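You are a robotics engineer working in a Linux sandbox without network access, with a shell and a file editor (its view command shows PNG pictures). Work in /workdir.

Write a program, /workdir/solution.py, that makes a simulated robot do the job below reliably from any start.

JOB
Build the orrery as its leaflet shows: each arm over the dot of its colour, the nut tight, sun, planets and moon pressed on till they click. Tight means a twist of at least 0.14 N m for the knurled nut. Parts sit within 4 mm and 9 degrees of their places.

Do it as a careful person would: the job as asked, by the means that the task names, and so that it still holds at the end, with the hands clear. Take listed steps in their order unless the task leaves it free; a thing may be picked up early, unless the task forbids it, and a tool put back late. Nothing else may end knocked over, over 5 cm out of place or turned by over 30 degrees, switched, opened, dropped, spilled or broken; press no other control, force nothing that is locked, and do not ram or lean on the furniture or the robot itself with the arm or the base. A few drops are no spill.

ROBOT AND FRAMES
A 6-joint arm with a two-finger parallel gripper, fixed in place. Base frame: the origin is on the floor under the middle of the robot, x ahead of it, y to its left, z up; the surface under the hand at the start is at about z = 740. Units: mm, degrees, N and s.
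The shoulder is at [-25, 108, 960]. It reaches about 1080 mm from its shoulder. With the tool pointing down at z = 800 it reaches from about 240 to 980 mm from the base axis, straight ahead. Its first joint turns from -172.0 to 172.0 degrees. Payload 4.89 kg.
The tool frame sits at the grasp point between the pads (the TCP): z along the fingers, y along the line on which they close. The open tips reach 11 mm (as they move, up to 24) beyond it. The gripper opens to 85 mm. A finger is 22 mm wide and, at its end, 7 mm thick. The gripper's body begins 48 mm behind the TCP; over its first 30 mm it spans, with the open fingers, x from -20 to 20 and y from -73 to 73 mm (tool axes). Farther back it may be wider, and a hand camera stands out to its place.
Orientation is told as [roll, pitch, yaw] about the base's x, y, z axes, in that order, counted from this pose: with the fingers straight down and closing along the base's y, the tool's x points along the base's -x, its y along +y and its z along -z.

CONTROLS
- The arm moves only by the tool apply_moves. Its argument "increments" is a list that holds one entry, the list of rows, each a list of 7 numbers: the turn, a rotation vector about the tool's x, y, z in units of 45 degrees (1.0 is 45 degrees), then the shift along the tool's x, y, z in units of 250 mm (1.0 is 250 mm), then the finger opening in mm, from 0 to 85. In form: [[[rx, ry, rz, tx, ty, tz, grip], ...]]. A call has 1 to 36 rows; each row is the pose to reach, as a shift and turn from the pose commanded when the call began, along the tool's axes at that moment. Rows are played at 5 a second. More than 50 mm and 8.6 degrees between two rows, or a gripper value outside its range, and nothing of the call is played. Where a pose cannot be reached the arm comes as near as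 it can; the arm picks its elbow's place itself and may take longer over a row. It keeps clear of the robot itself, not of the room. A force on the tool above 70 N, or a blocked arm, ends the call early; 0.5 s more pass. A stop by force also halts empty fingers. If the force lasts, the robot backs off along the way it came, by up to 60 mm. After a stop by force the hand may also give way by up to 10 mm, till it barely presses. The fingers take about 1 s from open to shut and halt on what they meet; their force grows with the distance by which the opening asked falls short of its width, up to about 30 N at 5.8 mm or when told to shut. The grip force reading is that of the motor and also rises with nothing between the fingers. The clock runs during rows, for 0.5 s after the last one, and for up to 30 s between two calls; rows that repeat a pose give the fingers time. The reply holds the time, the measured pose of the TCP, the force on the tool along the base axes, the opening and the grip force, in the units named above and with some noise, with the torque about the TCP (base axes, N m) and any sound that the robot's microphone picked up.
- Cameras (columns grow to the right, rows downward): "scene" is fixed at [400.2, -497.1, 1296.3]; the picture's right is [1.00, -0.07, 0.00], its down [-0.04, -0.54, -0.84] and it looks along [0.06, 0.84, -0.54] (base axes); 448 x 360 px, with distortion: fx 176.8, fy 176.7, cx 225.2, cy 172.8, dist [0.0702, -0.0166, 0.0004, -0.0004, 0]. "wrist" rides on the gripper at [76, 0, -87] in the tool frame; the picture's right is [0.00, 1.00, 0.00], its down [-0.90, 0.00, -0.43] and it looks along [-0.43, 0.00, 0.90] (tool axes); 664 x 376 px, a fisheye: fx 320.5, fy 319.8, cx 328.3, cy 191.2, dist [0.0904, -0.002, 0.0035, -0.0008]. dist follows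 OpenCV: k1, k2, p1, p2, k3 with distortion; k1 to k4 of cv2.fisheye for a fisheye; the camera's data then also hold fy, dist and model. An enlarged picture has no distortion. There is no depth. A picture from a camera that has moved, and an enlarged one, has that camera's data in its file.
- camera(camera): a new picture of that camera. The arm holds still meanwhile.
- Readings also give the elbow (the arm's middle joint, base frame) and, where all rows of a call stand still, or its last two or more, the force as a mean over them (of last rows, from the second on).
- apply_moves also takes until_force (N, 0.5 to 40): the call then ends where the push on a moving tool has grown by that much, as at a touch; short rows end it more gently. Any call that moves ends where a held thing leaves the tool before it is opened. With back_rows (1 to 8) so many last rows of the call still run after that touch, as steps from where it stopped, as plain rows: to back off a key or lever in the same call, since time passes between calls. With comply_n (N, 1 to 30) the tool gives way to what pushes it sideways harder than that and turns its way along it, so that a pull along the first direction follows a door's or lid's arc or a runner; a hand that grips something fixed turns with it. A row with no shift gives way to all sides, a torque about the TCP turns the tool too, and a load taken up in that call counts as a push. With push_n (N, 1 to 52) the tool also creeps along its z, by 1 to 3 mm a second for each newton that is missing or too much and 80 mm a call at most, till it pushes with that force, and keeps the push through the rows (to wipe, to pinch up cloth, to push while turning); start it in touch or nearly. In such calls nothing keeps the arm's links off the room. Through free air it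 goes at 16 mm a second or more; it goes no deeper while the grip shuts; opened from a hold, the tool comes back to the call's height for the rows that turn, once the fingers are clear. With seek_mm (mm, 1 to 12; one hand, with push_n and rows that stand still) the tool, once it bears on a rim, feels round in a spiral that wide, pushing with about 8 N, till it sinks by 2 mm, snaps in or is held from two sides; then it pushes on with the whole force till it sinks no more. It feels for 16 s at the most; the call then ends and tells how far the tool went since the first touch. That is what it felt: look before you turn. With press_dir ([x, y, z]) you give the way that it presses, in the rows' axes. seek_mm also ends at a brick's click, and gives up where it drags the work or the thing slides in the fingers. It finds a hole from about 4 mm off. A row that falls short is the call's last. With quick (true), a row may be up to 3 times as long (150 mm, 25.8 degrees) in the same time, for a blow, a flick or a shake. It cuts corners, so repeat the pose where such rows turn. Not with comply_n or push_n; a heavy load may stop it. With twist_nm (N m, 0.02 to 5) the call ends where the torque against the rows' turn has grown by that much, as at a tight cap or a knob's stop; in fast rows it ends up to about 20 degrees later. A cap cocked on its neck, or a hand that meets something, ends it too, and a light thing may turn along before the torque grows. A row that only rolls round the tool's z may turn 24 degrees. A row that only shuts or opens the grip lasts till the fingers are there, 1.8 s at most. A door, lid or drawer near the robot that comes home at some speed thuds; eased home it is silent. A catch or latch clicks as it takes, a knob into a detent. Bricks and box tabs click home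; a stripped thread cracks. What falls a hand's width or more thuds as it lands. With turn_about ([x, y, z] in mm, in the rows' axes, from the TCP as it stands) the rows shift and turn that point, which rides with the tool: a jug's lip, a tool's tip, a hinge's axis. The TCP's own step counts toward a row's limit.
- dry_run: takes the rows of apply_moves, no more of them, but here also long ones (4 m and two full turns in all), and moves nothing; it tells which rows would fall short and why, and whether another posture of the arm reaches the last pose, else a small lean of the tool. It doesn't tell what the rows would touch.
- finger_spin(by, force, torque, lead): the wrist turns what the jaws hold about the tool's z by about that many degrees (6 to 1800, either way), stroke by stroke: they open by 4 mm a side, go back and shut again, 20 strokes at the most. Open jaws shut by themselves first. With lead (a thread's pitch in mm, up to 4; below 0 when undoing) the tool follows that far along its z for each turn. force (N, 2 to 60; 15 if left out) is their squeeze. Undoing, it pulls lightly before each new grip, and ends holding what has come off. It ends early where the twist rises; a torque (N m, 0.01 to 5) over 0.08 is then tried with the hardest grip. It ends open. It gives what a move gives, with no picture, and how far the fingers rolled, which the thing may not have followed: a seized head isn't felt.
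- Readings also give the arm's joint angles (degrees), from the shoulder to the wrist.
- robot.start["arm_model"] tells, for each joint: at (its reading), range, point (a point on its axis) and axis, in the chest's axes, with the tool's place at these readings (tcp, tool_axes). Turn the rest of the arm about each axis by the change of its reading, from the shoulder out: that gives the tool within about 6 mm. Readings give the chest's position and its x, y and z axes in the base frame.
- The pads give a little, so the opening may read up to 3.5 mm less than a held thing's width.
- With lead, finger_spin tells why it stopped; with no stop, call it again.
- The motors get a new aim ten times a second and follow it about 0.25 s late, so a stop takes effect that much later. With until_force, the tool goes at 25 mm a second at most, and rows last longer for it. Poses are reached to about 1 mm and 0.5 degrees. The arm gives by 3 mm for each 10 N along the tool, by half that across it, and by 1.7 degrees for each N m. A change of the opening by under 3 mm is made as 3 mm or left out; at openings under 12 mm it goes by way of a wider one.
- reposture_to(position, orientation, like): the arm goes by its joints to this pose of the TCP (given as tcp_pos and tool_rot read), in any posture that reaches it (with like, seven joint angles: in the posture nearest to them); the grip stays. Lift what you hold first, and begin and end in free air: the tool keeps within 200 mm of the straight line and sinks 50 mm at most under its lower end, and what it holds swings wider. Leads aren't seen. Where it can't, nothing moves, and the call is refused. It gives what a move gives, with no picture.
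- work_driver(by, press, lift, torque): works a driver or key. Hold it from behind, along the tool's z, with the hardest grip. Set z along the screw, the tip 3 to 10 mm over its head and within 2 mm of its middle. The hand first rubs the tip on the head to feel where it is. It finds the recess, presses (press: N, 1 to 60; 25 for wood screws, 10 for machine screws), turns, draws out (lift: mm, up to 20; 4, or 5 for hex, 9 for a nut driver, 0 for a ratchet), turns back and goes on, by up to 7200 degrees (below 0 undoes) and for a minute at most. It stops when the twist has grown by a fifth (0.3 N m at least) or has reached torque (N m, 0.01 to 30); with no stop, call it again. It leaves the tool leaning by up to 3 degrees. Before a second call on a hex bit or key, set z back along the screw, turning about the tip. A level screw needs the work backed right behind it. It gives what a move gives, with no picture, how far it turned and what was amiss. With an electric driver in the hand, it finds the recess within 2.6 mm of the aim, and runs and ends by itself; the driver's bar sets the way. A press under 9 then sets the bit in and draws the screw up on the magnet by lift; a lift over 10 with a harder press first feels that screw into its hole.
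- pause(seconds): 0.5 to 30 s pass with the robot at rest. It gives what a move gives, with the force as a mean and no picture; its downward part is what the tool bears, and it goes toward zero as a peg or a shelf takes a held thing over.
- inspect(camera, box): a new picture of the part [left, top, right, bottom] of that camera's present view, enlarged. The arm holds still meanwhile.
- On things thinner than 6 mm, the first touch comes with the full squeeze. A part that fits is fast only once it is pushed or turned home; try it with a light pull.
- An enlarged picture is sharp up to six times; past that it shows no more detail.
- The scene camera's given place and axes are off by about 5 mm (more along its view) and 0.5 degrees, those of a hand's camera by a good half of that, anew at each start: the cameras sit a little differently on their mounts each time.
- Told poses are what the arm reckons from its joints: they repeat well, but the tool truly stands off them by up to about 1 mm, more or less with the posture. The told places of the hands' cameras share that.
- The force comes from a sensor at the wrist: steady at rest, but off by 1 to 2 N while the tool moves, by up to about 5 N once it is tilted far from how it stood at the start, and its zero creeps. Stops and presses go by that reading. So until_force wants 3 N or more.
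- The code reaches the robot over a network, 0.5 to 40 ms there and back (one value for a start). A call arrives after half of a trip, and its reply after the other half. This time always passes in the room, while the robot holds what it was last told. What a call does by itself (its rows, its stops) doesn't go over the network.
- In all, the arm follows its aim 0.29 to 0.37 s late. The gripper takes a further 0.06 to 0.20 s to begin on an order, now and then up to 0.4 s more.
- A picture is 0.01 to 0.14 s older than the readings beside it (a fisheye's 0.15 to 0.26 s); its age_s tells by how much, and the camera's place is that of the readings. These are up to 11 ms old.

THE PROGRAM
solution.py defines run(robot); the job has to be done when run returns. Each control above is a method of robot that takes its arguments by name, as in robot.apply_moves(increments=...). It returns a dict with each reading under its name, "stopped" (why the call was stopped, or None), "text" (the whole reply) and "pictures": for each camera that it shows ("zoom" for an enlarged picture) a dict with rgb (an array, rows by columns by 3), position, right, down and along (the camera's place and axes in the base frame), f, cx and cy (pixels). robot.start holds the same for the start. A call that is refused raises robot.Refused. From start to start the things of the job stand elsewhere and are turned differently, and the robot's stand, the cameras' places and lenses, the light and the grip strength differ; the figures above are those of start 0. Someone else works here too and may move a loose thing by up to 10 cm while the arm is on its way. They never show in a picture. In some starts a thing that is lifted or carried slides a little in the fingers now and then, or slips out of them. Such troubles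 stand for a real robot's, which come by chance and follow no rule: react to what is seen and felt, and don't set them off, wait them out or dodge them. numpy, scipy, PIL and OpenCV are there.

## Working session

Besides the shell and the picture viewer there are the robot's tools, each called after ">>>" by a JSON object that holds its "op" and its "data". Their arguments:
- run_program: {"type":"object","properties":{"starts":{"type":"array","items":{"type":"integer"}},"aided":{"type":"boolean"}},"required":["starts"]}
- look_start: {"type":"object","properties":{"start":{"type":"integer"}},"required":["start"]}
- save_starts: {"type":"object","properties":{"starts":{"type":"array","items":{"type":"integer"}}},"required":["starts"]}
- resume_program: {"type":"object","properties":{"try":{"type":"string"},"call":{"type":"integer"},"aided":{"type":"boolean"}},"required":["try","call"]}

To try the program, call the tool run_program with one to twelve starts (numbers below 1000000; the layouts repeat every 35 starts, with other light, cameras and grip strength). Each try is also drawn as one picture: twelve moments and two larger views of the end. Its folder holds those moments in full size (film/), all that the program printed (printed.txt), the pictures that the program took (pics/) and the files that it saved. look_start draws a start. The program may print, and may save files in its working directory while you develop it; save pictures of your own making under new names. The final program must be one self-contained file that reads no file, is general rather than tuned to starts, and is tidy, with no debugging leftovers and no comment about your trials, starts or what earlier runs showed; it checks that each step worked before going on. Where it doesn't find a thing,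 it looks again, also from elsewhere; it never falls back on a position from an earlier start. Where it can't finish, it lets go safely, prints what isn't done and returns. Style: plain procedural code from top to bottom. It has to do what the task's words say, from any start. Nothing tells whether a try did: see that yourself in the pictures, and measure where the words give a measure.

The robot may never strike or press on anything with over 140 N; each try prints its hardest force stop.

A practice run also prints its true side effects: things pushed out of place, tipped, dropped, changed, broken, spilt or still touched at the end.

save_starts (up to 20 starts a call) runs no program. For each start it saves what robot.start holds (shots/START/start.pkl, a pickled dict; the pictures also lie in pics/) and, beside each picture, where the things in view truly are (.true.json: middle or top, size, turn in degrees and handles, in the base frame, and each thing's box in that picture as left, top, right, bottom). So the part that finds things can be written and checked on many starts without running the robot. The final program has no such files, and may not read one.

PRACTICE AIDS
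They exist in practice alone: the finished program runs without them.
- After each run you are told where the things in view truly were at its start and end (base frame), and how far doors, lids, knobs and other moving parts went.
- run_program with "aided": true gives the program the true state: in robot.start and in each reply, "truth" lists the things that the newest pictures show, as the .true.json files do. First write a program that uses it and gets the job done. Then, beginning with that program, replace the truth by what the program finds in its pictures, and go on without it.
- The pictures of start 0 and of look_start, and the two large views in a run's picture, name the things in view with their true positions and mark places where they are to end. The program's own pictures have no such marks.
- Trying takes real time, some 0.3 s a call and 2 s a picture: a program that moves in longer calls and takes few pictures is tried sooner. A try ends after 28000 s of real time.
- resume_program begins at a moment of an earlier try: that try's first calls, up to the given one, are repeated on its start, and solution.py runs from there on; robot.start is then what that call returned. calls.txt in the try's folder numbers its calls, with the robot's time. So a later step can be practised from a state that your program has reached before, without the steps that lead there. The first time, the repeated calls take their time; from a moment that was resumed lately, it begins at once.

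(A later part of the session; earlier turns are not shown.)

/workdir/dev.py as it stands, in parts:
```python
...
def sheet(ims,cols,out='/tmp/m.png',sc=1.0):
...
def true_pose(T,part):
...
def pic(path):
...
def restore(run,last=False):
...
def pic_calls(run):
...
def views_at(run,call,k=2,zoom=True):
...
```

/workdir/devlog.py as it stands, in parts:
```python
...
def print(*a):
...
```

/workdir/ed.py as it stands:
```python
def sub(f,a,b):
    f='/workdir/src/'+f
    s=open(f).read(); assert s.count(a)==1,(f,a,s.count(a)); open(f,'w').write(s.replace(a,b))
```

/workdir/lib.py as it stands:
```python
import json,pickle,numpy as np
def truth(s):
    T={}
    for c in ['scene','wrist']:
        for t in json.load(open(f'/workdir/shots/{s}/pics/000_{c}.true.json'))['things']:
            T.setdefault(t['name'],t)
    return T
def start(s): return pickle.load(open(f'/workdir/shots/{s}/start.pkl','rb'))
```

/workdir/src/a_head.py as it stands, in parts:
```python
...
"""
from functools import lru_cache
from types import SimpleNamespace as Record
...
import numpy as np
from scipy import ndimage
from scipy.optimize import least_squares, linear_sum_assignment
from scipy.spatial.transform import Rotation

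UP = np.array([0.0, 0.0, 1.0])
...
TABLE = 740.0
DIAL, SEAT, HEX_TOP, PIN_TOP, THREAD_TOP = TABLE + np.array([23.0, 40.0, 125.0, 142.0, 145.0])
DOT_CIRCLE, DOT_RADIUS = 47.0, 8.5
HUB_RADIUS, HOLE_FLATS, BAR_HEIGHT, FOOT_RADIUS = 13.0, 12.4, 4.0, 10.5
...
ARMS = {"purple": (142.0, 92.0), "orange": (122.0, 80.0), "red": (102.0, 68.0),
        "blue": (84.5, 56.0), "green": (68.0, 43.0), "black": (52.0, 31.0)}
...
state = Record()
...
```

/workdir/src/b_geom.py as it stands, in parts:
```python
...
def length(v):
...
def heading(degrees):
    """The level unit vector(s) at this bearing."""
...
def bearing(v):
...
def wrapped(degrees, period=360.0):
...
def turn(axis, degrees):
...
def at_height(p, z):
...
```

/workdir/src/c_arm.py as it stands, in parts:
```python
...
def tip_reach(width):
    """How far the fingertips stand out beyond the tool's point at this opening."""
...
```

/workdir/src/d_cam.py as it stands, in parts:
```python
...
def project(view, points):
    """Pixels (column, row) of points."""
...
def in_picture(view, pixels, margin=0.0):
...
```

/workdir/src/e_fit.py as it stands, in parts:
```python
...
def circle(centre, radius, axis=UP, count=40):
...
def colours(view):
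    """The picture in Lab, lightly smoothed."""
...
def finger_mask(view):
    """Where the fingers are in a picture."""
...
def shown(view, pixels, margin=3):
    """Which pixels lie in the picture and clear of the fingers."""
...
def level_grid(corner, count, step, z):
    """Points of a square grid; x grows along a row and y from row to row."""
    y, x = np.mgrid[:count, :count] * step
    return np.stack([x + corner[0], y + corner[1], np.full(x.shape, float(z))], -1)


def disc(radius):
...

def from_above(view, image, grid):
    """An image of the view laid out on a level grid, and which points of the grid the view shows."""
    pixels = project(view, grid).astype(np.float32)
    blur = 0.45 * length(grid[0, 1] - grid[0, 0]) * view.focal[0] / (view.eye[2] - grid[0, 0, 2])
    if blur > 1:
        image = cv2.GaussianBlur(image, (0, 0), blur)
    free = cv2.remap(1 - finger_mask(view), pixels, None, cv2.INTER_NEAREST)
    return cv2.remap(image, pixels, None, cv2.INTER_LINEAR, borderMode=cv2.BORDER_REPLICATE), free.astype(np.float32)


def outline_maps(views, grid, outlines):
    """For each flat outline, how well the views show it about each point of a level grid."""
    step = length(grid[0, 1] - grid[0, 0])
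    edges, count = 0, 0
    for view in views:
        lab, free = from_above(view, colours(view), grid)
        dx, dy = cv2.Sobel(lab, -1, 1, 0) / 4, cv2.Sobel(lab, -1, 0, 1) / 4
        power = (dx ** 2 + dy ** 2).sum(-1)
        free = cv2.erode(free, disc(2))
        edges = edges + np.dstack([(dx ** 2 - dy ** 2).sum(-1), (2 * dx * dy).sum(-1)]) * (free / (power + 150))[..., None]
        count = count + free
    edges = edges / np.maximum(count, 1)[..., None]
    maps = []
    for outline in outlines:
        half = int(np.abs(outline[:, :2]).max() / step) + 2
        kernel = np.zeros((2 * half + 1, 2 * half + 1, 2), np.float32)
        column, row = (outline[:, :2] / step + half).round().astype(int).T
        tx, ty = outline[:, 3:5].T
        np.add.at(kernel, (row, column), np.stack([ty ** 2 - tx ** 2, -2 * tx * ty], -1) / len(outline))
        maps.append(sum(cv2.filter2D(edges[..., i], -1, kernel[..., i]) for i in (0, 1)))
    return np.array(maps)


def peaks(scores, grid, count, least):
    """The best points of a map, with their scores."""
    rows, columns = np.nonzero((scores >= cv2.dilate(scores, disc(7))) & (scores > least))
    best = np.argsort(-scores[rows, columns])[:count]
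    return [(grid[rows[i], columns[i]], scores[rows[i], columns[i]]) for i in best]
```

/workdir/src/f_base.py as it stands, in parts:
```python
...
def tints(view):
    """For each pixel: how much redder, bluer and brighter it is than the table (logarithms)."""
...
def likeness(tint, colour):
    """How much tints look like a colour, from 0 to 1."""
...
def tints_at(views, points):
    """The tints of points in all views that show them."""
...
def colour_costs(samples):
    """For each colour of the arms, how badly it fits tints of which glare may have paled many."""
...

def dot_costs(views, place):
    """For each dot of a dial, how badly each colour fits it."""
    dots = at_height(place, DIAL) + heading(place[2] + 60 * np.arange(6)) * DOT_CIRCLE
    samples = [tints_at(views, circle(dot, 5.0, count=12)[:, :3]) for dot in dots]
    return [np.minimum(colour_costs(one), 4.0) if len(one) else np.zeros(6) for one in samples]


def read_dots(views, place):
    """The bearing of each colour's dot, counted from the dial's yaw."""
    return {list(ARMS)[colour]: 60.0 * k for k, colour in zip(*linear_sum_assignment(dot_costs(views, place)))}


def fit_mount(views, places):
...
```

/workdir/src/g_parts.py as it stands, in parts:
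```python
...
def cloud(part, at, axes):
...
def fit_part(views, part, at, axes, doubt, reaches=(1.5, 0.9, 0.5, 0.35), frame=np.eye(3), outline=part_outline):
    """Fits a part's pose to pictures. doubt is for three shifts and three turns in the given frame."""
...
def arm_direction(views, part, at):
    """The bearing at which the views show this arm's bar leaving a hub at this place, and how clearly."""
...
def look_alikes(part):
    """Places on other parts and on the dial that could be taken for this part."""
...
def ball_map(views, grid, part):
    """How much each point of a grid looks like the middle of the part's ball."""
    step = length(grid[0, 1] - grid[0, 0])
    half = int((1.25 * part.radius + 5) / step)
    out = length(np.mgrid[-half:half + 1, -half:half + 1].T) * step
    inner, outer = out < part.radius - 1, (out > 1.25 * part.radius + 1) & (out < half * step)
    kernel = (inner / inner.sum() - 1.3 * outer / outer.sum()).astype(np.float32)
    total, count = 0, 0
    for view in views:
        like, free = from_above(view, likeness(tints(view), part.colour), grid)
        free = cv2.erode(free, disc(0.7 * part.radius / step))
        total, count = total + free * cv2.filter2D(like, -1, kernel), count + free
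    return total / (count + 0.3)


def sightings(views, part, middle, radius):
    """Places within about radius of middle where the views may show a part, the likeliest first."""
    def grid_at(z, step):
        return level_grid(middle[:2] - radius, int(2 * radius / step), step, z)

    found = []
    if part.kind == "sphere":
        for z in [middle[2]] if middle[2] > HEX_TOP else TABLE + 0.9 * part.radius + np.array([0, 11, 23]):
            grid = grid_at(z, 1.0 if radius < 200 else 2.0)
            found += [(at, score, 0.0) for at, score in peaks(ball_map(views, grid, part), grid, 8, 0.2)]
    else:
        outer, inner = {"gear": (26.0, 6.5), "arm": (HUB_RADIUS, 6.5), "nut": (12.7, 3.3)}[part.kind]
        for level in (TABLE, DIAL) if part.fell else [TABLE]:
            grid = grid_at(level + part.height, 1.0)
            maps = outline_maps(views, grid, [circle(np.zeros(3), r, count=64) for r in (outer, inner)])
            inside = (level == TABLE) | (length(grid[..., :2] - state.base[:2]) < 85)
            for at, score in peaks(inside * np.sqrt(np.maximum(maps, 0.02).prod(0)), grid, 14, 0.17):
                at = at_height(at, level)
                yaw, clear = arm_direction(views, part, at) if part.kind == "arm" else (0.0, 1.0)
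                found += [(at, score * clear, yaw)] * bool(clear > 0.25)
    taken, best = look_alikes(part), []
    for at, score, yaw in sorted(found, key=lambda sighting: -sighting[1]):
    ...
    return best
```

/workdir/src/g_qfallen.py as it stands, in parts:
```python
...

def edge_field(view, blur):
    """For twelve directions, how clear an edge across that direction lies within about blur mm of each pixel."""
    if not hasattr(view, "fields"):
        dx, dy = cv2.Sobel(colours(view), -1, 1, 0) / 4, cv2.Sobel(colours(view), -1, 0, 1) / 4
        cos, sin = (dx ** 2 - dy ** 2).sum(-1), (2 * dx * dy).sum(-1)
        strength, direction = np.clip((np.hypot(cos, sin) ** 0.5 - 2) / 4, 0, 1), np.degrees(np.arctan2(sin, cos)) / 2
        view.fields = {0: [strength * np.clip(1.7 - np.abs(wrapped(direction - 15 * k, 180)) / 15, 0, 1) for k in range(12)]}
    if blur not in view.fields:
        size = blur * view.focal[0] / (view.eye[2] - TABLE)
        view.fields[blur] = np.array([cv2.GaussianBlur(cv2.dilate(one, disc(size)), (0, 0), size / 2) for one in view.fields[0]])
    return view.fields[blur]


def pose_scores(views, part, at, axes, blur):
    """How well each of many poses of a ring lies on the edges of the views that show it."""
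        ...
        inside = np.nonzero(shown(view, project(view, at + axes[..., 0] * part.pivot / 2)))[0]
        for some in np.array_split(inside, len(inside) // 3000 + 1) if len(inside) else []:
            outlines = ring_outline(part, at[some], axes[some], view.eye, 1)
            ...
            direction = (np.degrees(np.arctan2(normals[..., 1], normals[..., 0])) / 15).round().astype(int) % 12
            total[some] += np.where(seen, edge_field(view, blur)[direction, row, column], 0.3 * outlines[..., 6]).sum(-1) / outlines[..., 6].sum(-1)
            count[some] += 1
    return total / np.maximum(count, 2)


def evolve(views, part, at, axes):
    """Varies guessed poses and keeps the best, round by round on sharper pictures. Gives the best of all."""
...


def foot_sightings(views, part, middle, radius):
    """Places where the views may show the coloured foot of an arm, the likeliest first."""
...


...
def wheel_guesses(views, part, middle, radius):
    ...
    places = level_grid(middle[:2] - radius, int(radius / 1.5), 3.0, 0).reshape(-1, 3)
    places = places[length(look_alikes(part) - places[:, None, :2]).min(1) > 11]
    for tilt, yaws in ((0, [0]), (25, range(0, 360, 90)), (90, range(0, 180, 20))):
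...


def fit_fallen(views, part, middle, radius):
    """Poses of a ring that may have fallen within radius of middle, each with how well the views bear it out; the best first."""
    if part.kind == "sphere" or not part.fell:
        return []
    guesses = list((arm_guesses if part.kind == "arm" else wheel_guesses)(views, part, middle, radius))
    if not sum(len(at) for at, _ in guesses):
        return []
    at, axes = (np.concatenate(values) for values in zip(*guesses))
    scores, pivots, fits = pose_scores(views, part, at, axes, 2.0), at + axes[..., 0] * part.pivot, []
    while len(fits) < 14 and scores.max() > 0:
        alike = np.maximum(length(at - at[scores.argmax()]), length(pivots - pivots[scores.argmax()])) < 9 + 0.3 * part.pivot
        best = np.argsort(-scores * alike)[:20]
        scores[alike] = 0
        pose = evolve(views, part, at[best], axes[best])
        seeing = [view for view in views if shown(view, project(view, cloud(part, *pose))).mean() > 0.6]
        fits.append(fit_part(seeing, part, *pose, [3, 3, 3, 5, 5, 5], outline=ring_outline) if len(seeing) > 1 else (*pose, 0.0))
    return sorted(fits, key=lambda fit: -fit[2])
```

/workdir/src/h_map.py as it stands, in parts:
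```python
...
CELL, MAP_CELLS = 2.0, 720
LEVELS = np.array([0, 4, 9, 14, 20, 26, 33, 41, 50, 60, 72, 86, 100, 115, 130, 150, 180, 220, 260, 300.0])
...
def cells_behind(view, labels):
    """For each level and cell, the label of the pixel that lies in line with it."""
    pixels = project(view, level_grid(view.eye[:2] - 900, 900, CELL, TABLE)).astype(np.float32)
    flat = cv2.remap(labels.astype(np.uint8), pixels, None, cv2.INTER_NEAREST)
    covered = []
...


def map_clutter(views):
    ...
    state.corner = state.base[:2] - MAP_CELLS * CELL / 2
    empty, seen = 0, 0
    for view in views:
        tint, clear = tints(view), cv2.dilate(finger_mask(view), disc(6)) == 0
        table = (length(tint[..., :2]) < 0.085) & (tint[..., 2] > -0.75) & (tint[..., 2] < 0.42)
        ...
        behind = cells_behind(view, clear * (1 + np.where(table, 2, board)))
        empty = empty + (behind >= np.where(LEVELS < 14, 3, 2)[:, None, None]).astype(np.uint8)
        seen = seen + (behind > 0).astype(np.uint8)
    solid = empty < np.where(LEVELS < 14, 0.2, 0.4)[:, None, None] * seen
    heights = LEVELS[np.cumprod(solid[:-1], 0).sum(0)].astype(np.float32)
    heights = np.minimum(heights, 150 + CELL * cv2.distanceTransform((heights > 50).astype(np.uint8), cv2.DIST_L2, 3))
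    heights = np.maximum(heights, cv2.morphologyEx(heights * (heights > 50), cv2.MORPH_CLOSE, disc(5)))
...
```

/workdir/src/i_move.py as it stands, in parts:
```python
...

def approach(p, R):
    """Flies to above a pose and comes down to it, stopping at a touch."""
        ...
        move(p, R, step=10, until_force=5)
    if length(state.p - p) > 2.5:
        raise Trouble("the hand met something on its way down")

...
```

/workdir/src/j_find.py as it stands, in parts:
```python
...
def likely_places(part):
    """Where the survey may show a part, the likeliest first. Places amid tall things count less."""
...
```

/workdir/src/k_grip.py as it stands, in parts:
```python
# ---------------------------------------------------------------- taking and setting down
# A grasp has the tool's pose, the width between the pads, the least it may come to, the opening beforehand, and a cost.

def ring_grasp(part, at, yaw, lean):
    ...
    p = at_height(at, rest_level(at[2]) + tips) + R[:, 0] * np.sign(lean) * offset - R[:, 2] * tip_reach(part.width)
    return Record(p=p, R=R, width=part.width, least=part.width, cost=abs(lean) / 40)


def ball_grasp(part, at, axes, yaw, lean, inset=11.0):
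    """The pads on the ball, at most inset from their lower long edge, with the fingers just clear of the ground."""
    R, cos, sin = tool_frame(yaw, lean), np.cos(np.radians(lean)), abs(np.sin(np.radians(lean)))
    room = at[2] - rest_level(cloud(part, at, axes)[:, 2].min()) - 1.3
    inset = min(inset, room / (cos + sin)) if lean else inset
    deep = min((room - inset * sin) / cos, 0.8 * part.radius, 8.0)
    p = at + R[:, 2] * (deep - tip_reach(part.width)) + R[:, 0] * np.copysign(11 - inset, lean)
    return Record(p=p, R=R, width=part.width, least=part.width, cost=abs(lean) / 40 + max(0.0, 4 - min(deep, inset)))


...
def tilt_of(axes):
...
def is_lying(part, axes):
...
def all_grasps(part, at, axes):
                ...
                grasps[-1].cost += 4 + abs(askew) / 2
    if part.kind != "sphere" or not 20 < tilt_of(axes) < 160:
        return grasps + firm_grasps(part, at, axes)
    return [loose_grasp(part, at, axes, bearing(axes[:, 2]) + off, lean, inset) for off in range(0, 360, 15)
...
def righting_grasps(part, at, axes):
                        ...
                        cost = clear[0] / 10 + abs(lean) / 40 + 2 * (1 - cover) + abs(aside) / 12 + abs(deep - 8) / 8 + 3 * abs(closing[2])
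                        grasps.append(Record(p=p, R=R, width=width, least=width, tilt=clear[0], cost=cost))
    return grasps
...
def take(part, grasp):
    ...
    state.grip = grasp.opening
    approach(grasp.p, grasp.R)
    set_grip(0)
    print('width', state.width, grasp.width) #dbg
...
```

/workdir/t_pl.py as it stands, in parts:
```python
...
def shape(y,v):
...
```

```bash
cd /workdir && ls runs/024_start17/pics | head -12; python mm.py 3 0.6 runs/024_start17/pics/00[2-7]_zoom.png; grep -n "dial" runs/024_start17/log.txt | head -20
```

```text
000_scene.json
000_scene.png
000_wrist.json
000_wrist.png
003_wrist.json
003_wrist.png
006_wrist.json
006_wrist.png
008_wrist.json
008_wrist.png
011_wrist.json
011_wrist.png
195:411 see dial 0.88 [ 0.   0.2 -0. ]
204:427 see dial 0.76 [-0.2 -0.1  0.1]
214:444 see dial 0.76 [-0.2  0.1 -0. ]
224:463 see dial 0.88 [ 0.2 -0.2 -0.1]
234:480 see dial 0.81 [-0.1  0.2  0. ]
244:498 see dial 0.83 [ 0.4  0.  -0. ]
254:515 see dial 0.90 [-0.5  0.1 -0. ]
264:532 see dial 0.63 [ 0.4 -0.6 -0. ]Traceback (most recent call last):
  File "/workdir/mm.py", line 6, in <module>
    T=[cv2.resize(t,None,fx=sc,fy=sc,interpolation=cv2.INTER_AREA) for t in T]; h=max(t.shape[0] for t in T); w=max(t.shape[1] for t in T)
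                                                                                  ~~~^^^^^^^^^^^^^^^^^^^^^^^
ValueError: max() iterable argument is empty
```

View /tmp/m.png

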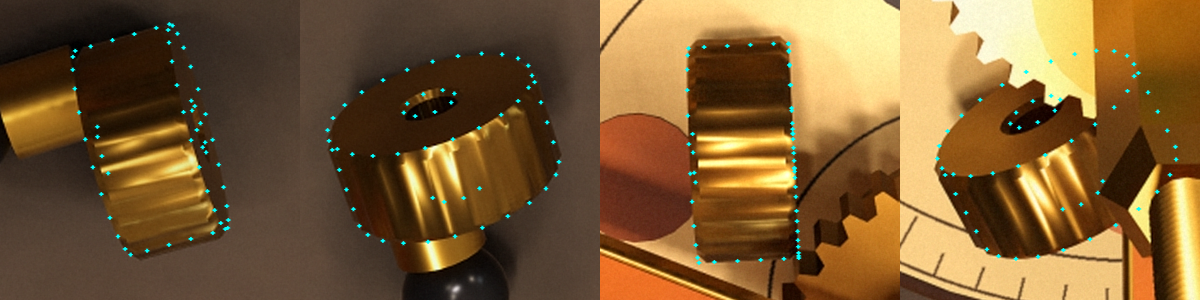

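```bash
cd /workdir && ls runs/024_start17/pics | grep png | head -14 | tr '\n' ' '; python mm.py 3 0.6 $(ls runs/024_start17/pics/*zoom*.png | head -5) $(ls runs/024_start17/n0532_dial.jpg)
```

```text
000_scene.png 000_wrist.png 003_wrist.png 006_wrist.png 008_wrist.png 011_wrist.png 013_zoom.png 016_zoom.png 018_zoom.png 021_zoom.png 023_zoom.png 027_wrist.png 028_zoom.png 031_wrist.png 
```

View /tmp/m.png

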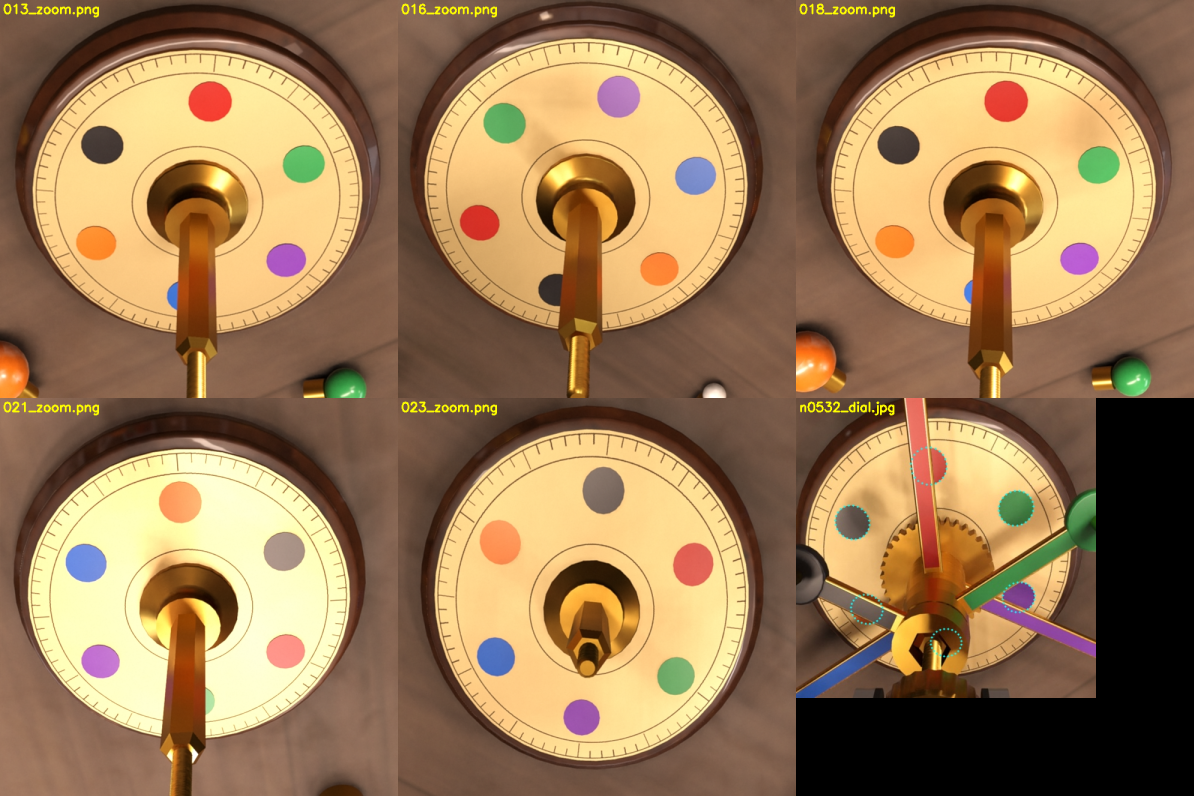

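```bash
cd /workdir && grep -n -i "black planet" runs/024_start24/log.txt | head -30; sed -n '/^559/,/^572/p' runs/024_start24/log.txt; ls runs/024_start24/n05[5-7]*; python mm.py 2 0.6 runs/024_start24/n029*black* runs/024_start24/n05[5-7]*black*
```

```text
10:44 survey black planet [ 981.7 -190.7  757.3]
116:238 see black planet 0.28 [ 997.6 -197.5  752.6] 57.08
117:238 see black planet not there [ 981.7 -190.7  757.3]
118:246 see black planet 0.28 [1066.2 -199.6  768.2] 44.70
119:246 see black planet 0.32 [1003.6 -111.7  779. ] 58.44
120:246 see black planet not there [1050.7 -156.7  769.3]
121:250 see black planet 0.47 [1112.2 -200.6  759. ] 45.44
122:250 see black planet 0.47 [1108.9 -198.2  763.3] 48.11
123:250 see black planet not there [1061.7 -150.7  757.3]
124:254 see black planet 0.34 [ 985.8 -196.6  764.8] 44.02
125:254 see black planet not there [ 981.7 -190.7  757.3]
126:259 see black planet 0.40 [1123.  -121.4  790.5] 65.95
127:259 see black planet 0.31 [1162.  -118.3  758.1] 59.03
128:259 see black planet not there [1115.7 -154.7  746.3]
137:290 survey black planet [997.7  67.3 757.3]
145:295 see black planet 0.84 [997.   67.7 755.9] 0.00
146:295 ready? black planet  18.6 17.9
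147:295 Black planet: it is hemmed in, so others go first.
164:331 see black planet 0.80 [997.1  67.9 756.1] 0.00
165:331 ready? black planet  17.9 17.2
175:352 see black planet 0.88 [996.8  67.9 755.9] 0.00
176:352 ready? black planet  17.9 17.2
284:561 see black planet 0.84 [997.1  67.8 755.9] 0.00
285:561 ready? black planet  17.9 17.2
286:561 take black planet cost 17.9 lean 18 25.00 [991.4  66.3 773.8]
287:563 Black planet: the hand met something on its way down.
288:569 see black planet 0.83 [996.9  68.1 756.1] 0.00
289:569 ready? black planet  17.9 17.2
290:569 take black planet cost 17.9 lean 18 25.00 [991.3  66.6 774. ]
291:571 Black planet: the hand met something on its way down.
runs/024_start24/n0555_pin.jpg
runs/024_start24/n0561_black_planet.jpg
runs/024_start24/n0569_black_planet.jpg
runs/024_start24/n0577_black_planet.jpg
```

View /tmp/m.png

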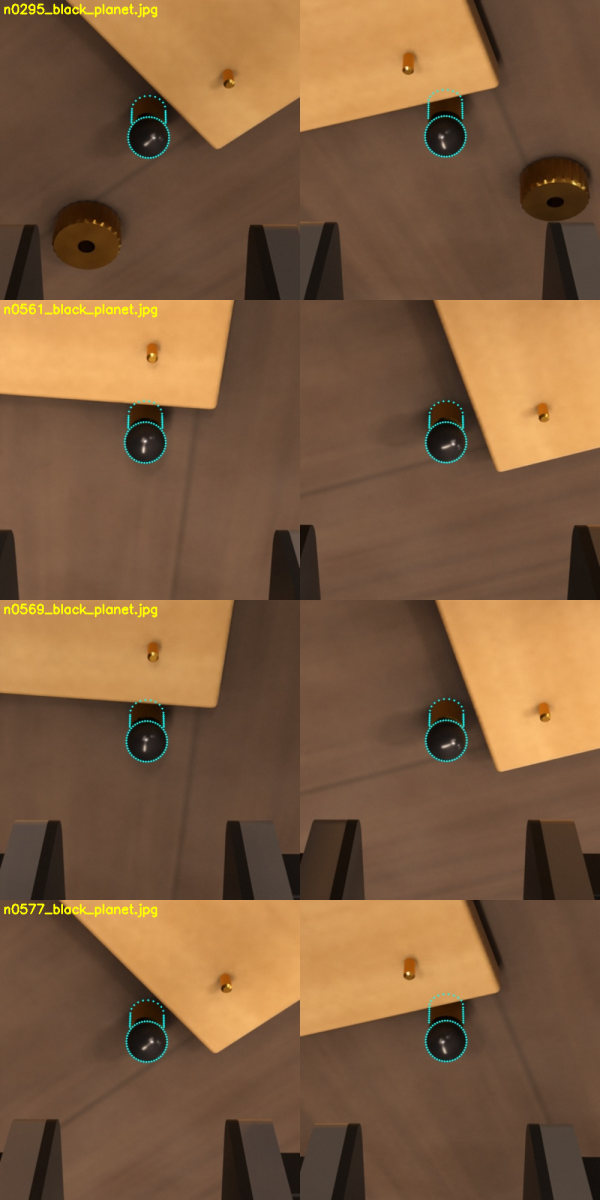

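```bash
cd /workdir
cat > /tmp/e2.py <<'EOF'
from ed import sub
# memory
sub('e_fit.py', '''    y, x = np.mgrid[:count, :count] * step
    return np.stack([x + corner[0], y + corner[1], np.full(x.shape, float(z))], -1)
''', '''    grid, steps = np.full((count, count, 3), z, np.float32), np.arange(count) * step
    grid[..., 0], grid[..., 1] = corner[0] + steps, corner[1] + steps[:, None]
    return grid


def grid_pixels(view, grid):
    return np.concatenate([project(view, grid[i:i + 40]).astype(np.float32) for i in range(0, len(grid), 40)])
''')
sub('e_fit.py', "    pixels = project(view, grid).astype(np.float32)\n    blur", "    pixels = grid_pixels(view, grid)\n    blur")
sub('e_fit.py', '''    step = length(grid[0, 1] - grid[0, 0])
    edges, count = 0, 0
    for view in views:
        lab, free = from_above(view, colours(view), grid)
        dx, dy = cv2.Sobel(lab, -1, 1, 0) / 4, cv2.Sobel(lab, -1, 0, 1) / 4
        power = (dx ** 2 + dy ** 2).sum(-1)
        free = cv2.erode(free, disc(2))
        edges = edges + np.dstack([(dx ** 2 - dy ** 2).sum(-1), (2 * dx * dy).sum(-1)]) * (free / (power + 150))[..., None]
        count = count + free
    edges = edges / np.maximum(count, 1)[..., None]
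    maps = []
''', '''    step = length(grid[0, 1] - grid[0, 0])
    edges, count, maps = np.zeros((2, *grid.shape[:2]), np.float32), 0, []
    for view in views:
        for i in range(0, len(grid), 200):
            rows = slice(max(i - 4, 0), i + 204)
            lab, free = from_above(view, colours(view), grid[rows])
''')
EOF
sed -n '/^def outline_maps/,/^def peaks/p' src/e_fit.py | head -5; echo
```

```text
def outline_maps(views, grid, outlines):
    """For each flat outline, how well the views show it about each point of a level grid."""
    step = length(grid[0, 1] - grid[0, 0])
    edges, count = 0, 0
    for view in views:
```

```bash
cd /workdir && cat > /tmp/e2.py <<'EOF'
from ed import sub
import re
def between(f, a, b, new):
    s=open('src/'+f).read(); i=s.index(a); j=s.index(b,i) if b else len(s)
    open('src/'+f,'w').write(s[:i]+new+s[j:])
sub('e_fit.py', '''    y, x = np.mgrid[:count, :count] * step
    return np.stack([x + corner[0], y + corner[1], np.full(x.shape, float(z))], -1)
''', '''    grid, steps = np.full((count, count, 3), z, np.float32), np.arange(count) * step
    grid[..., 0], grid[..., 1] = corner[0] + steps, corner[1] + steps[:, None]
    return grid


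def grid_pixels(view, grid):
    return np.concatenate([project(view, grid[i:i + 40]).astype(np.float32) for i in range(0, len(grid), 40)])
''')
between('e_fit.py', 'def from_above', 'def peaks', '''def from_above(views, image_of, grid):
    """For each view: the window of a level grid that it covers, image_of(view) laid out there, and what is shown."""
    for view in views:
        x, y, width, height = 8 * np.array(cv2.boundingRect(np.uint8(in_picture(view, project(view, grid[::8, ::8])))))
        if width:
            window = np.s_[max(y - 12, 0):y + height + 4, max(x - 12, 0):x + width + 4]
            pixels, image = grid_pixels(view, grid[window]), image_of(view)
            blur = 0.45 * length(grid[0, 1] - grid[0, 0]) * view.focal[0] / (view.eye[2] - grid[0, 0, 2])
            if blur > 1:
                image = cv2.GaussianBlur(image, (0, 0), blur)
            free = cv2.remap(1 - finger_mask(view), pixels, None, cv2.INTER_NEAREST).astype(np.float32)
            yield window, cv2.remap(image, pixels, None, cv2.INTER_LINEAR, borderMode=cv2.BORDER_REPLICATE), free


def edge_tensor(lab):
    """For each pixel: the squared slope of the colour, and that times the cosine and sine of twice its direction."""
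    dx, dy = cv2.Sobel(lab, -1, 1, 0, scale=0.25), cv2.Sobel(lab, -1, 0, 1, scale=0.25)
    xx, yy, xy = (np.einsum("ijk,ijk->ij", a, b) for a, b in ((dx, dx), (dy, dy), (dx, dy)))
    return xx + yy, xx - yy, 2 * xy


def outline_maps(views, grid, outlines):
    """For each flat outline, how well the views show it about each point of a level grid."""
    step, maps = length(grid[0, 1] - grid[0, 0]), []
    cosines, sines, count = np.zeros((3, *grid.shape[:2]), np.float32)
    for window, lab, free in from_above(views, colours, grid):
        power, cosine, sine = edge_tensor(lab)
        free = cv2.erode(free, disc(2))
        cosines[window] += cosine * free / (power + 150)
        sines[window] += sine * free / (power + 150)
        count[window] += free
    for outline in outlines:
        half = int(np.abs(outline[:, :2]).max() / step) + 2
        kernel = np.zeros((2 * half + 1, 2 * half + 1, 2), np.float32)
        column, row = (outline[:, :2] / step + half).round().astype(int).T
        tx, ty = outline[:, 3:5].T
        np.add.at(kernel, (row, column), np.stack([ty ** 2 - tx ** 2, -2 * tx * ty], -1) / len(outline))
        maps.append(sum(cv2.filter2D(edges / np.maximum(count, 1), -1, kernel[..., i])
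                        for i, edges in enumerate((cosines, sines))))
    return np.array(maps)


''')
sub('e_fit.py', "return [(grid[rows[i], columns[i]], scores", "return [(grid[rows[i], columns[i]].astype(float), scores")
sub('g_parts.py', '''    total, count = 0, 0
    for view in views:
        like, free = from_above(view, likeness(tints(view), part.colour), grid)
        free = cv2.erode(free, disc(0.7 * part.radius / step))
        total, count = total + free * cv2.filter2D(like, -1, kernel), count + free
    return total / (count + 0.3)
''', '''    total, count = np.zeros((2, *grid.shape[:2]), np.float32)
    for window, like, free in from_above(views, likes.get, grid):
        free = cv2.erode(free, disc(0.7 * part.radius / step))
        total[window] += free * cv2.filter2D(like, -1, kernel)
        count[window] += free
    return total / (count + 0.3)
'''.replace('likes.get','lambda view: likeness(tints(view), part.colour)'))
sub('h_map.py', "    pixels = project(view, level_grid(view.eye[:2] - 900, 900, CELL, TABLE)).astype(np.float32)\n", "    pixels = grid_pixels(view, level_grid(view.eye[:2] - 900, 900, CELL, TABLE))\n")
sub('h_map.py', '''    solid = empty < np.where(LEVELS < 14, 0.2, 0.4)[:, None, None] * seen
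    heights = LEVELS[np.cumprod(solid[:-1], 0).sum(0)].astype(np.float32)
''', '''    solid = [empty[i] < (0.2 if level < 14 else 0.4) * seen[i] for i, level in enumerate(LEVELS[:-1])]
    heights = LEVELS[np.logical_and.accumulate(solid).sum(0)].astype(np.float32)
''')
sub('h_map.py', '''    empty, seen = 0, 0
    for view in views:
        tint, clear = tints(view),''', '''    empty, seen = np.zeros((2, len(LEVELS), MAP_CELLS, MAP_CELLS), np.uint8)
    for view in map(copy, views):
        tint, clear = tints(view),''')
sub('h_map.py', '''        empty = empty + (behind >= np.where(LEVELS < 14, 3, 2)[:, None, None]).astype(np.uint8)
        seen = seen + (behind > 0).astype(np.uint8)
''', '''        empty += behind >= np.where(LEVELS < 14, 3, 2)[:, None, None]
        seen += behind > 0
''')
sub('a_head.py', 'from functools import', 'from copy import copy\nfrom functools import')
sub('a_head.py', 'from scipy import ndimage\n', '')
sub('a_head.py', 'from scipy.spatial.transform', 'from scipy.spatial import KDTree\nfrom scipy.spatial.transform')
between('g_qfallen.py', 'def edge_field', 'def pose_scores', '''def edge_field(view, blur):
    """For twelve directions, how clear an edge across each lies within about blur mm of each pixel, from 0 to 255."""
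    if getattr(view, "blur", None) != blur:
        _, cosine, sine = edge_tensor(colours(view))
        strength = 255 * np.clip((np.hypot(cosine, sine) ** 0.5 - 2) / 4, 0, 1)
        direction, size = np.degrees(np.arctan2(sine, cosine)) / 2, blur * view.focal[0] / (view.eye[2] - TABLE)
        fields = (strength * np.clip(1.7 - np.abs(wrapped(direction - 15 * k, 180)) / 15, 0, 1) for k in range(12))
        view.field = np.array([cv2.GaussianBlur(cv2.dilate(np.uint8(one), disc(size)), (0, 0), size / 2) for one in fields])
        view.blur = blur
    return view.field


''')
sub('g_qfallen.py', 'len(inside) // 3000 + 1', 'len(inside) // 1000 + 1')
sub('g_qfallen.py', '''            total[some] += np.where(seen, edge_field(view, blur)[direction, row, column], 0.3 * outlines[..., 6]).sum(-1) / outlines[..., 6].sum(-1)
''', '''            marks = np.where(seen, edge_field(view, blur)[direction, row, column] / 255, 0.3 * outlines[..., 6])
            total[some] += marks.sum(-1) / outlines[..., 6].sum(-1)
''')
between('g_qfallen.py', 'def evolve', 'def foot_sightings', '''def evolve(views, part, at, axes, blur):
    """Varies guessed poses by about blur mm and keeps the twenty best, the best first."""
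    parents = np.arange(len(at)).repeat(25)
    spread = 0.8 * blur * (np.arange(len(parents)) % 25 > 0)[:, None] * state.random.normal(size=(len(parents), 6))
    pivot = at[parents] + axes[parents, :, 0] * part.pivot + spread[:, :3]
    axes = axes[parents] @ Rotation.from_rotvec(spread[:, 3:] / [20, part.pivot + 15, part.pivot + 15]).as_matrix()
    at = pivot - axes[..., 0] * part.pivot
    best = np.argsort(-pose_scores(views, part, at, axes, blur))[:20]
    return at[best], axes[best]


''')
sub('g_qfallen.py', "places[length(look_alikes(part) - places[:, None, :2]).min(1) > 11]", "places[KDTree(look_alikes(part)).query(places[:, :2])[0] > 11]")
between('g_qfallen.py', 'def fit_fallen', None, '''def fit_fallen(views, part, middle, radius):
    """Poses of a ring fallen within radius of middle, each with how well the views bear it out; the best first."""
    if part.kind == "sphere" or not part.fell:
        return []
    views, guesses, groups, fits = list(map(copy, views)), [(np.zeros((1, 3)), [np.eye(3)], [0.0])], [], []
    for at, axes in (arm_guesses if part.kind == "arm" else wheel_guesses)(views, part, middle, radius):
        scores = pose_scores(views, part, at, axes, 2.0)
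        best = np.argsort(-scores)[:4000]
        guesses.append((at[best], axes[best], scores[best]))
    at, axes, scores = map(np.concatenate, zip(*guesses))
    pivots = at + axes[..., 0] * part.pivot
    while len(groups) < 14 and scores.max() > 0:
        apart = np.maximum(length(at - at[scores.argmax()]), length(pivots - pivots[scores.argmax()]))
        alike = apart < 9 + 0.3 * part.pivot
        best = np.argsort(-scores * alike)[:20]
        groups.append((at[best], axes[best]))
        scores[alike] = 0
    for blur in (2.0, 1.4, 1.0, 0.7, 0.5):
        groups = [evolve(views, part, at, axes, blur) for at, axes in groups]
    for at, axes in groups:
        seeing = [view for view in views if shown(view, project(view, cloud(part, at[0], axes[0]))).mean() > 0.6]
        if len(seeing) > 1:
            fits.append(fit_part(seeing, part, at[0], axes[0], [3, 3, 3, 5, 5, 5], outline=ring_outline))
        else:
            fits.append((at[0], axes[0], 0.0))
    return sorted(fits, key=lambda fit: -fit[2])


''')
between('f_base.py', 'def dot_costs', 'def read_dots', '''def dot_costs(views, place):
    """For each dot of a dial, how badly each colour fits it, in the views in which the column does not hide it."""
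    costs, rises = [], np.arange(0, THREAD_TOP - DIAL, 4.0)
    for dot in at_height(place, DIAL) + heading(place[2] + 60 * np.arange(6)) * DOT_CIRCLE:
        sights = [dot + np.outer(rises, (view.eye - dot) / (view.eye - dot)[2]) for view in views]
        clear = [view for view, sight in zip(views, sights) if length(sight[:, :2] - place[:2]).min() > 14]
        samples = tints_at(clear, circle(dot, 5.0, count=12)[:, :3]) if clear else []
        costs.append(np.minimum(colour_costs(samples), 4.0) if len(samples) else np.zeros(6))
    return costs


''')
EOF
grep -n ndimage src/*.py; python /tmp/e2.py && python t_mem.py; cat t_cal.py
```

```text
src/a_head.py:11:from scipy import ndimage
start 96 97 0.8
[(376, 664, 3), (664, 664, 3)]
views 119 119 1.0
clutter 196 122 3.6
gear 313 272 4.6
purple arm 319 288 6.2
orange arm 360 319 7.5
red arm 360 319 8.7
blue arm 360 319 10.0
green arm 360 319 11.2
black arm 360 319 12.4
nut 360 319 12.9
black planet 360 319 13.7
green planet 360 319 14.7
moon 360 319 15.4
blue planet 360 319 16.4
red planet 360 319 17.3
orange planet 360 319 18.3
purple planet 360 319 19.3
sun 360 319 20.3
fallen arm 360 321 31.9
fallen nut 360 316 78.1
from dev import *
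import os
for n in (1,11,22,0,13,6,24,2):
    begin(Stub(n)); T=truth(n); b=T['orrery base']
    fs=sorted(glob.glob(f'runs/022_start{n}/pics/*_zoom.png'))[:5]
    for f in fs:
        u=pic(f)
        if length(on_level(u,u.centre,DIAL)[:2]-b['centre'][:2])>60: continue
        p0=np.r_[b['centre'][:2],b['yaw']]+[5,-4,1.5]
        print(n,f[-12:],fit_dial(u,p0,12)[1].round(2),[np.round(x,2) for x in fit_dial(u,np.r_[p0,0],12)][1],fit_dial(u,np.r_[p0,0],12)[0]-np.r_[b['centre'][:2],b['yaw'],0])
```

```bash
cd /workdir && cat > /tmp/e3.py <<'EOF'
from ed import sub
sub('g_parts.py', '''        for level in (TABLE, DIAL) if part.fell else [TABLE]:
            grid = grid_at(level + part.height, 1.0)
            maps = outline_maps(views, grid, [circle(np.zeros(3), r, count=64) for r in (outer, inner)])
            inside = (level == TABLE) | (length(grid[..., :2] - state.base[:2]) < 85)
            for at, score in peaks(inside * np.sqrt(np.maximum(maps, 0.02).prod(0)), grid, 14, 0.17):
                at = at_height(at, level)
''', '''        on_dial = [level_grid(state.base[:2] - 85, 170, 1.0, DIAL + part.height)] if part.fell else []
        for grid in [grid_at(TABLE + part.height, 1.0)] + on_dial:
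            scores = outline_maps(views, grid, [circle(np.zeros(3), r, count=64) for r in (outer, inner)])
            scores = np.sqrt(np.maximum(scores, 0.02).prod(0))
            for at, score in peaks(scores, grid, 14, 0.17):
                at = at - UP * part.height
''')
# grasps
sub('k_grip.py', '''def ball_grasp(part, at, axes, yaw, lean, inset=11.0):
    """The pads on the ball, at most inset from their lower long edge, with the fingers just clear of the ground."""
''', '''def ball_grasp(part, at, axes, yaw, lean, inset=11.0, deepest=8.0):
    """The pads on the ball, at most inset from their lower long edge, with the fingers just clear of the ground."""
''')
sub('k_grip.py', '''0.8 * part.radius, 8.0)
    p = at + R[:, 2] * (deep - tip_reach(part.width)) + R[:, 0] * np.copysign(11 - inset, lean)
    return Record(p=p, R=R, width=part.width, least=part.width, cost=abs(lean) / 40 + max(0.0, 4 - min(deep, inset)))
''', '''0.8 * part.radius, deepest)
    p = at + R[:, 2] * (deep - tip_reach(part.width)) + R[:, 0] * np.copysign(11 - inset, lean)
    cost = abs(lean) / 40 + max(0.0, 4 - min(deep, inset, 22 - inset))
    return Record(p=p, R=R, width=part.width, least=part.width, cost=cost, leeway=max(deep / cos - 0.5, 2.5))
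''')
sub('k_grip.py', "    return Record(p=p, R=R, width=part.width, least=part.width, cost=abs(lean) / 40)\n", "    return Record(p=p, R=R, width=part.width, least=part.width, cost=abs(lean) / 40, leeway=2.5)\n")
sub('k_grip.py', "Record(p=p, R=R, width=width, least=width, tilt=clear[0], cost=cost)", "Record(p=p, R=R, width=width, least=width, tilt=clear[0], cost=cost, leeway=2.5)")
sub('k_grip.py', '''    if part.kind != "sphere" or not 20 < tilt_of(axes) < 160:
        return grasps''', '''    if part.kind == "sphere" and not is_lying(part, axes):
        grasps = [ball_grasp(part, at, axes, yaw, lean, inset, deepest) for yaw in range(0, 360, 15)
                  for lean in (0, 18, -18, -32, 35) for inset, deepest in ((4, 8), (18, 8), (4, 2.5), (11, 2.5))]
        for grasp in grasps:
            grasp.cost += 1.0
    if part.kind != "sphere" or not 20 < tilt_of(axes) < 160:
        return grasps''')
sub('k_grip.py', "# A grasp has the tool's pose, the width between the pads, the least it may come to, the opening beforehand, and a cost.",
 "# A grasp has the tool's pose, how far short of it the hand may stop (leeway), the width between the pads,\n# the least that this may come to, the opening beforehand, and a cost.")
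sub('k_grip.py', "    approach(grasp.p, grasp.R)\n", "    approach(grasp.p, grasp.R, grasp.leeway)\n")
sub('i_move.py', "def approach(p, R):", "def approach(p, R, leeway=2.5):")
sub('i_move.py', "    if length(state.p - p) > 2.5:\n", "    print('short', state.p - p) if length(state.p - p) > 1.6 else 0 #dbg\n    if length(state.p - p) > leeway:\n")
EOF
python /tmp/e3.py; python t_mem.py | tail -3
cat > t_dots.py <<'EOF'
from dev import *
import itertools
for run in sorted(glob.glob('runs/02[234]_start*')):
    if not glob.glob(run+'/ck*.pkl'): continue
    restore(run)
    c=int([l for l in open(run+'/log.txt') if 'calibrate' in l][-1].split()[0])
    fs=[f for k,f in pic_calls(run) if k<=c and 'zoom' in f][-5:]
    V=[pic(f) for f in fs]
    C=np.array(dot_costs(V,state.base))
    r=sorted((sum(C[k,p[k]] for k in range(6)),p) for p in itertools.permutations(range(6)))
    d=read_dots(V,state.base)
    print(run,round(r[0][0],2),round(r[1][0]-r[0][0],2),[int(d[c]-d['orange'])%360 for c in ARMS], (C.sum(1)==0).sum())
EOF
python t_dots.py
```

```text
black arm 325 274 shared 56 [120, 204] 8.3
black planet 325 276 shared 56 [120, 157] 9.0
{'rgb': (dtype('uint8'), 1), 'lab': (dtype('float32'), 5), 'fingers': (dtype('uint8'), 0), 'tint': (dtype('float32'), 5)}
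runs/022_start0 1.06 3.28 [120, 0, 240, 60, 180, 300] 0
runs/022_start13 1.01 3.28 [120, 0, 240, 60, 180, 300] 0
runs/022_start2 1.31 3.28 [120, 0, 240, 60, 180, 300] 0
runs/022_start24 1.21 3.28 [120, 0, 240, 60, 180, 300] 0
runs/022_start6 1.02 3.28 [120, 0, 240, 60, 180, 300] 0
runs/023_start1 1.17 3.28 [120, 0, 240, 60, 180, 300] 0
runs/023_start11 1.09 3.28 [120, 0, 240, 60, 180, 300] 0
runs/023_start17 1.3 3.28 [120, 0, 240, 60, 180, 300] 0
runs/023_start22 1.02 3.28 [120, 0, 240, 60, 180, 300] 0
runs/023_start4 0.96 3.28 [120, 0, 240, 60, 180, 300] 0
runs/023_start5 0.83 3.28 [120, 0, 240, 60, 180, 300] 0
runs/024_start1 1.21 3.28 [120, 0, 240, 60, 180, 300] 0
runs/024_start17 1.3 3.28 [120, 0, 240, 60, 180, 300] 0
runs/024_start22 1.05 3.28 [120, 0, 240, 60, 180, 300] 0
runs/024_start24 1.22 3.28 [120, 0, 240, 60, 180, 300] 0
runs/024_start27 1.08 3.28 [120, 0, 240, 60, 180, 300] 0
runs/024_start4 0.96 3.28 [120, 0, 240, 60, 180, 300] 0
runs/024_start5 0.86 3.28 [120, 0, 240, 60, 180, 300] 0
runs/024_start6 1.02 3.28 [120, 0, 240, 60, 180, 300] 0
```

```bash
cd /workdir && cat > t_surv.py <<'EOF'
from dev import *
for run in sys.argv[1:]:
    if not glob.glob(run+'/ck*.pkl') or not glob.glob(run+'/poses.pkl'): continue
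    n=restore(run); T=truth(n%35)
    c=int([l for l in open(run+'/log.txt') if 'survey gear' in l][0].split()[0])
    state.survey=views_at(run,c,10)
    for p in state.parts.values(): p.at=None
    out=[]
    for p in state.parts.values():
        f=likely_places(p); tp=true_pose(T,p)
        if f and f[0].score>0.35: p.at,p.axes=f[0].at,turn(UP,f[0].yaw)
        if tp is None: continue
        k=[i for i,s in enumerate(f) if length((s.at-tp[0])[:2])<9]
        if not k or k[0]>0 or f[0].score<0.4: out.append((p.name,k[:1],[round(float(s.score),2) for s in f[:4]]))
    print(run,out,flush=True)
EOF
(python t_surv.py runs/024_start{1,17,22,24,27} runs/023_start11 > /tmp/o1.txt 2>&1 & python t_surv.py runs/024_start{4,5,6} runs/023_start{1,4,22} > /tmp/o2.txt 2>&1; wait; cat /tmp/o1.txt /tmp/o2.txt)
```

```text
runs/024_start1 []
runs/024_start17 [('black arm', [], [])]
runs/024_start22 [('black arm', [], [])]
runs/024_start24 [('gear', [0], [0.4, 0.33, 0.31, 0.3]), ('black planet', [3], [0.43, 0.39, 0.38, 0.38])]
runs/024_start27 [('sun', [], [0.83])]
Traceback (most recent call last):
  File "/workdir/t_surv.py", line 10, in <module>
    f=likely_places(p); tp=true_pose(T,p)
  File "/workdir/src/j_find.py", line 94, in likely_places
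    found = sightings(state.survey, part, state.base, 580)
  File "/workdir/src/g_parts.py", line 223, in sightings
    on_dial = [level_grid(state.base[:2] - 85, 170, 1.0, DIAL + part.height)] if part.fell else []
                                                                                 ^^^^^^^^^
AttributeError: 'types.SimpleNamespace' object has no attribute 'fell'
runs/024_start4 []
runs/024_start5 []
runs/024_start6 [('orange planet', [], [0.71, 0.25])]
Traceback (most recent call last):
  File "/workdir/t_surv.py", line 10, in <module>
    f=likely_places(p); tp=true_pose(T,p)
  File "/workdir/src/j_find.py", line 94, in likely_places
    found = sightings(state.survey, part, state.base, 580)
  File "/workdir/src/g_parts.py", line 223, in sightings
    on_dial = [level_grid(state.base[:2] - 85, 170, 1.0, DIAL + part.height)] if part.fell else []
                                                                                 ^^^^^^^^^
AttributeError: 'types.SimpleNamespace' object has no attribute 'fell'
```

```bash
cd /workdir && grep -n "survey sun\|see sun" runs/024_start27/log.txt | head -3; grep -n "survey orange planet\|see orange planet" runs/024_start6/log.txt | head -3;  grep "black arm" runs/024_start17/log.txt | head -8; grep "black arm\|survey gear" runs/024_start22/log.txt | head; cat > t_x.py <<'EOF'
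from dev import *
ims=[]
for run in ('runs/024_start17','runs/024_start22'):
    n=restore(run); T=truth(n%35)
    c=int([l for l in open(run+'/log.txt') if 'survey gear' in l][0].split()[0])
    V=views_at(run,c,10); p=state.parts['black arm']; at,ax=true_pose(T,p)
    print(arm_direction(V,p,at), bearing(ax[:,0]))
    yaw=bearing(ax[:,0]); paint = tints_at(V, at + UP * BAR_HEIGHT + heading(yaw) * np.linspace(20, p.reach - 15, 12)[:, None]); print(colour_costs(paint), np.median(paint,0))
    grid=level_grid(at[:2]-20,40,1.0,752); m=outline_maps(V,grid,[circle(np.zeros(3), r, count=64) for r in (13,6.5)]); print(np.sqrt(np.maximum(m,.02).prod(0)).max())
    for v in V:
        u=project(v,at+ax[:,0]*26)
        if shown(v,u,60): ims.append(v.rgb[int(u[1])-60:int(u[1])+60,int(u[0])-60:int(u[0])+60])
sheet(ims,6,sc=1.6)
EOF
python t_x.py
```

```text
17:44 survey sun [748.2 233.5 756.2]
18:49 see sun 1.00 [746.8 231.5 756.4] 77.08
24:63 see sun 1.00 [674.7 143.  755.7] 77.23
15:44 survey orange planet [798.5 -65.2 753.5]
23:60 see orange planet 0.83 [798.1 -67.3 753.6] 76.25
31:74 see orange planet 0.94 [731.6 111.9 763.6] 0.00
50 survey black arm None
340 survey black arm [642.9 258.7 740. ]
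346 see black arm 0.99 [642.8 259.4 739.4] 0.00
346 ready? black arm  0.7 1000.0
509 see black arm 0.89 [642.9 259.4 739.6] 0.00
509 ready? black arm  0.7 1000.0
509 take black arm cost 0.7 lean 12 37.00 [641.3 264.1 769.2]
513 mount plan black arm 0.43
54 survey gear [294.2 465.4 740. ]
54 survey black arm None
327 survey gear [294.2 464.4 740. ]
327 survey black arm None
(np.float64(197.0), np.float64(0.0)) -161.0
[3.79 1.52 2.09 6.83 3.89 0.76] [-0.03  0.01 -0.31]
0.8396148
(np.float64(221.0), np.float64(0.49395714554132203)) -142.0
[3.28 2.25 1.81 6.32 4.53 0.62] [-0.05  0.1  -0.32]
0.8479396
```

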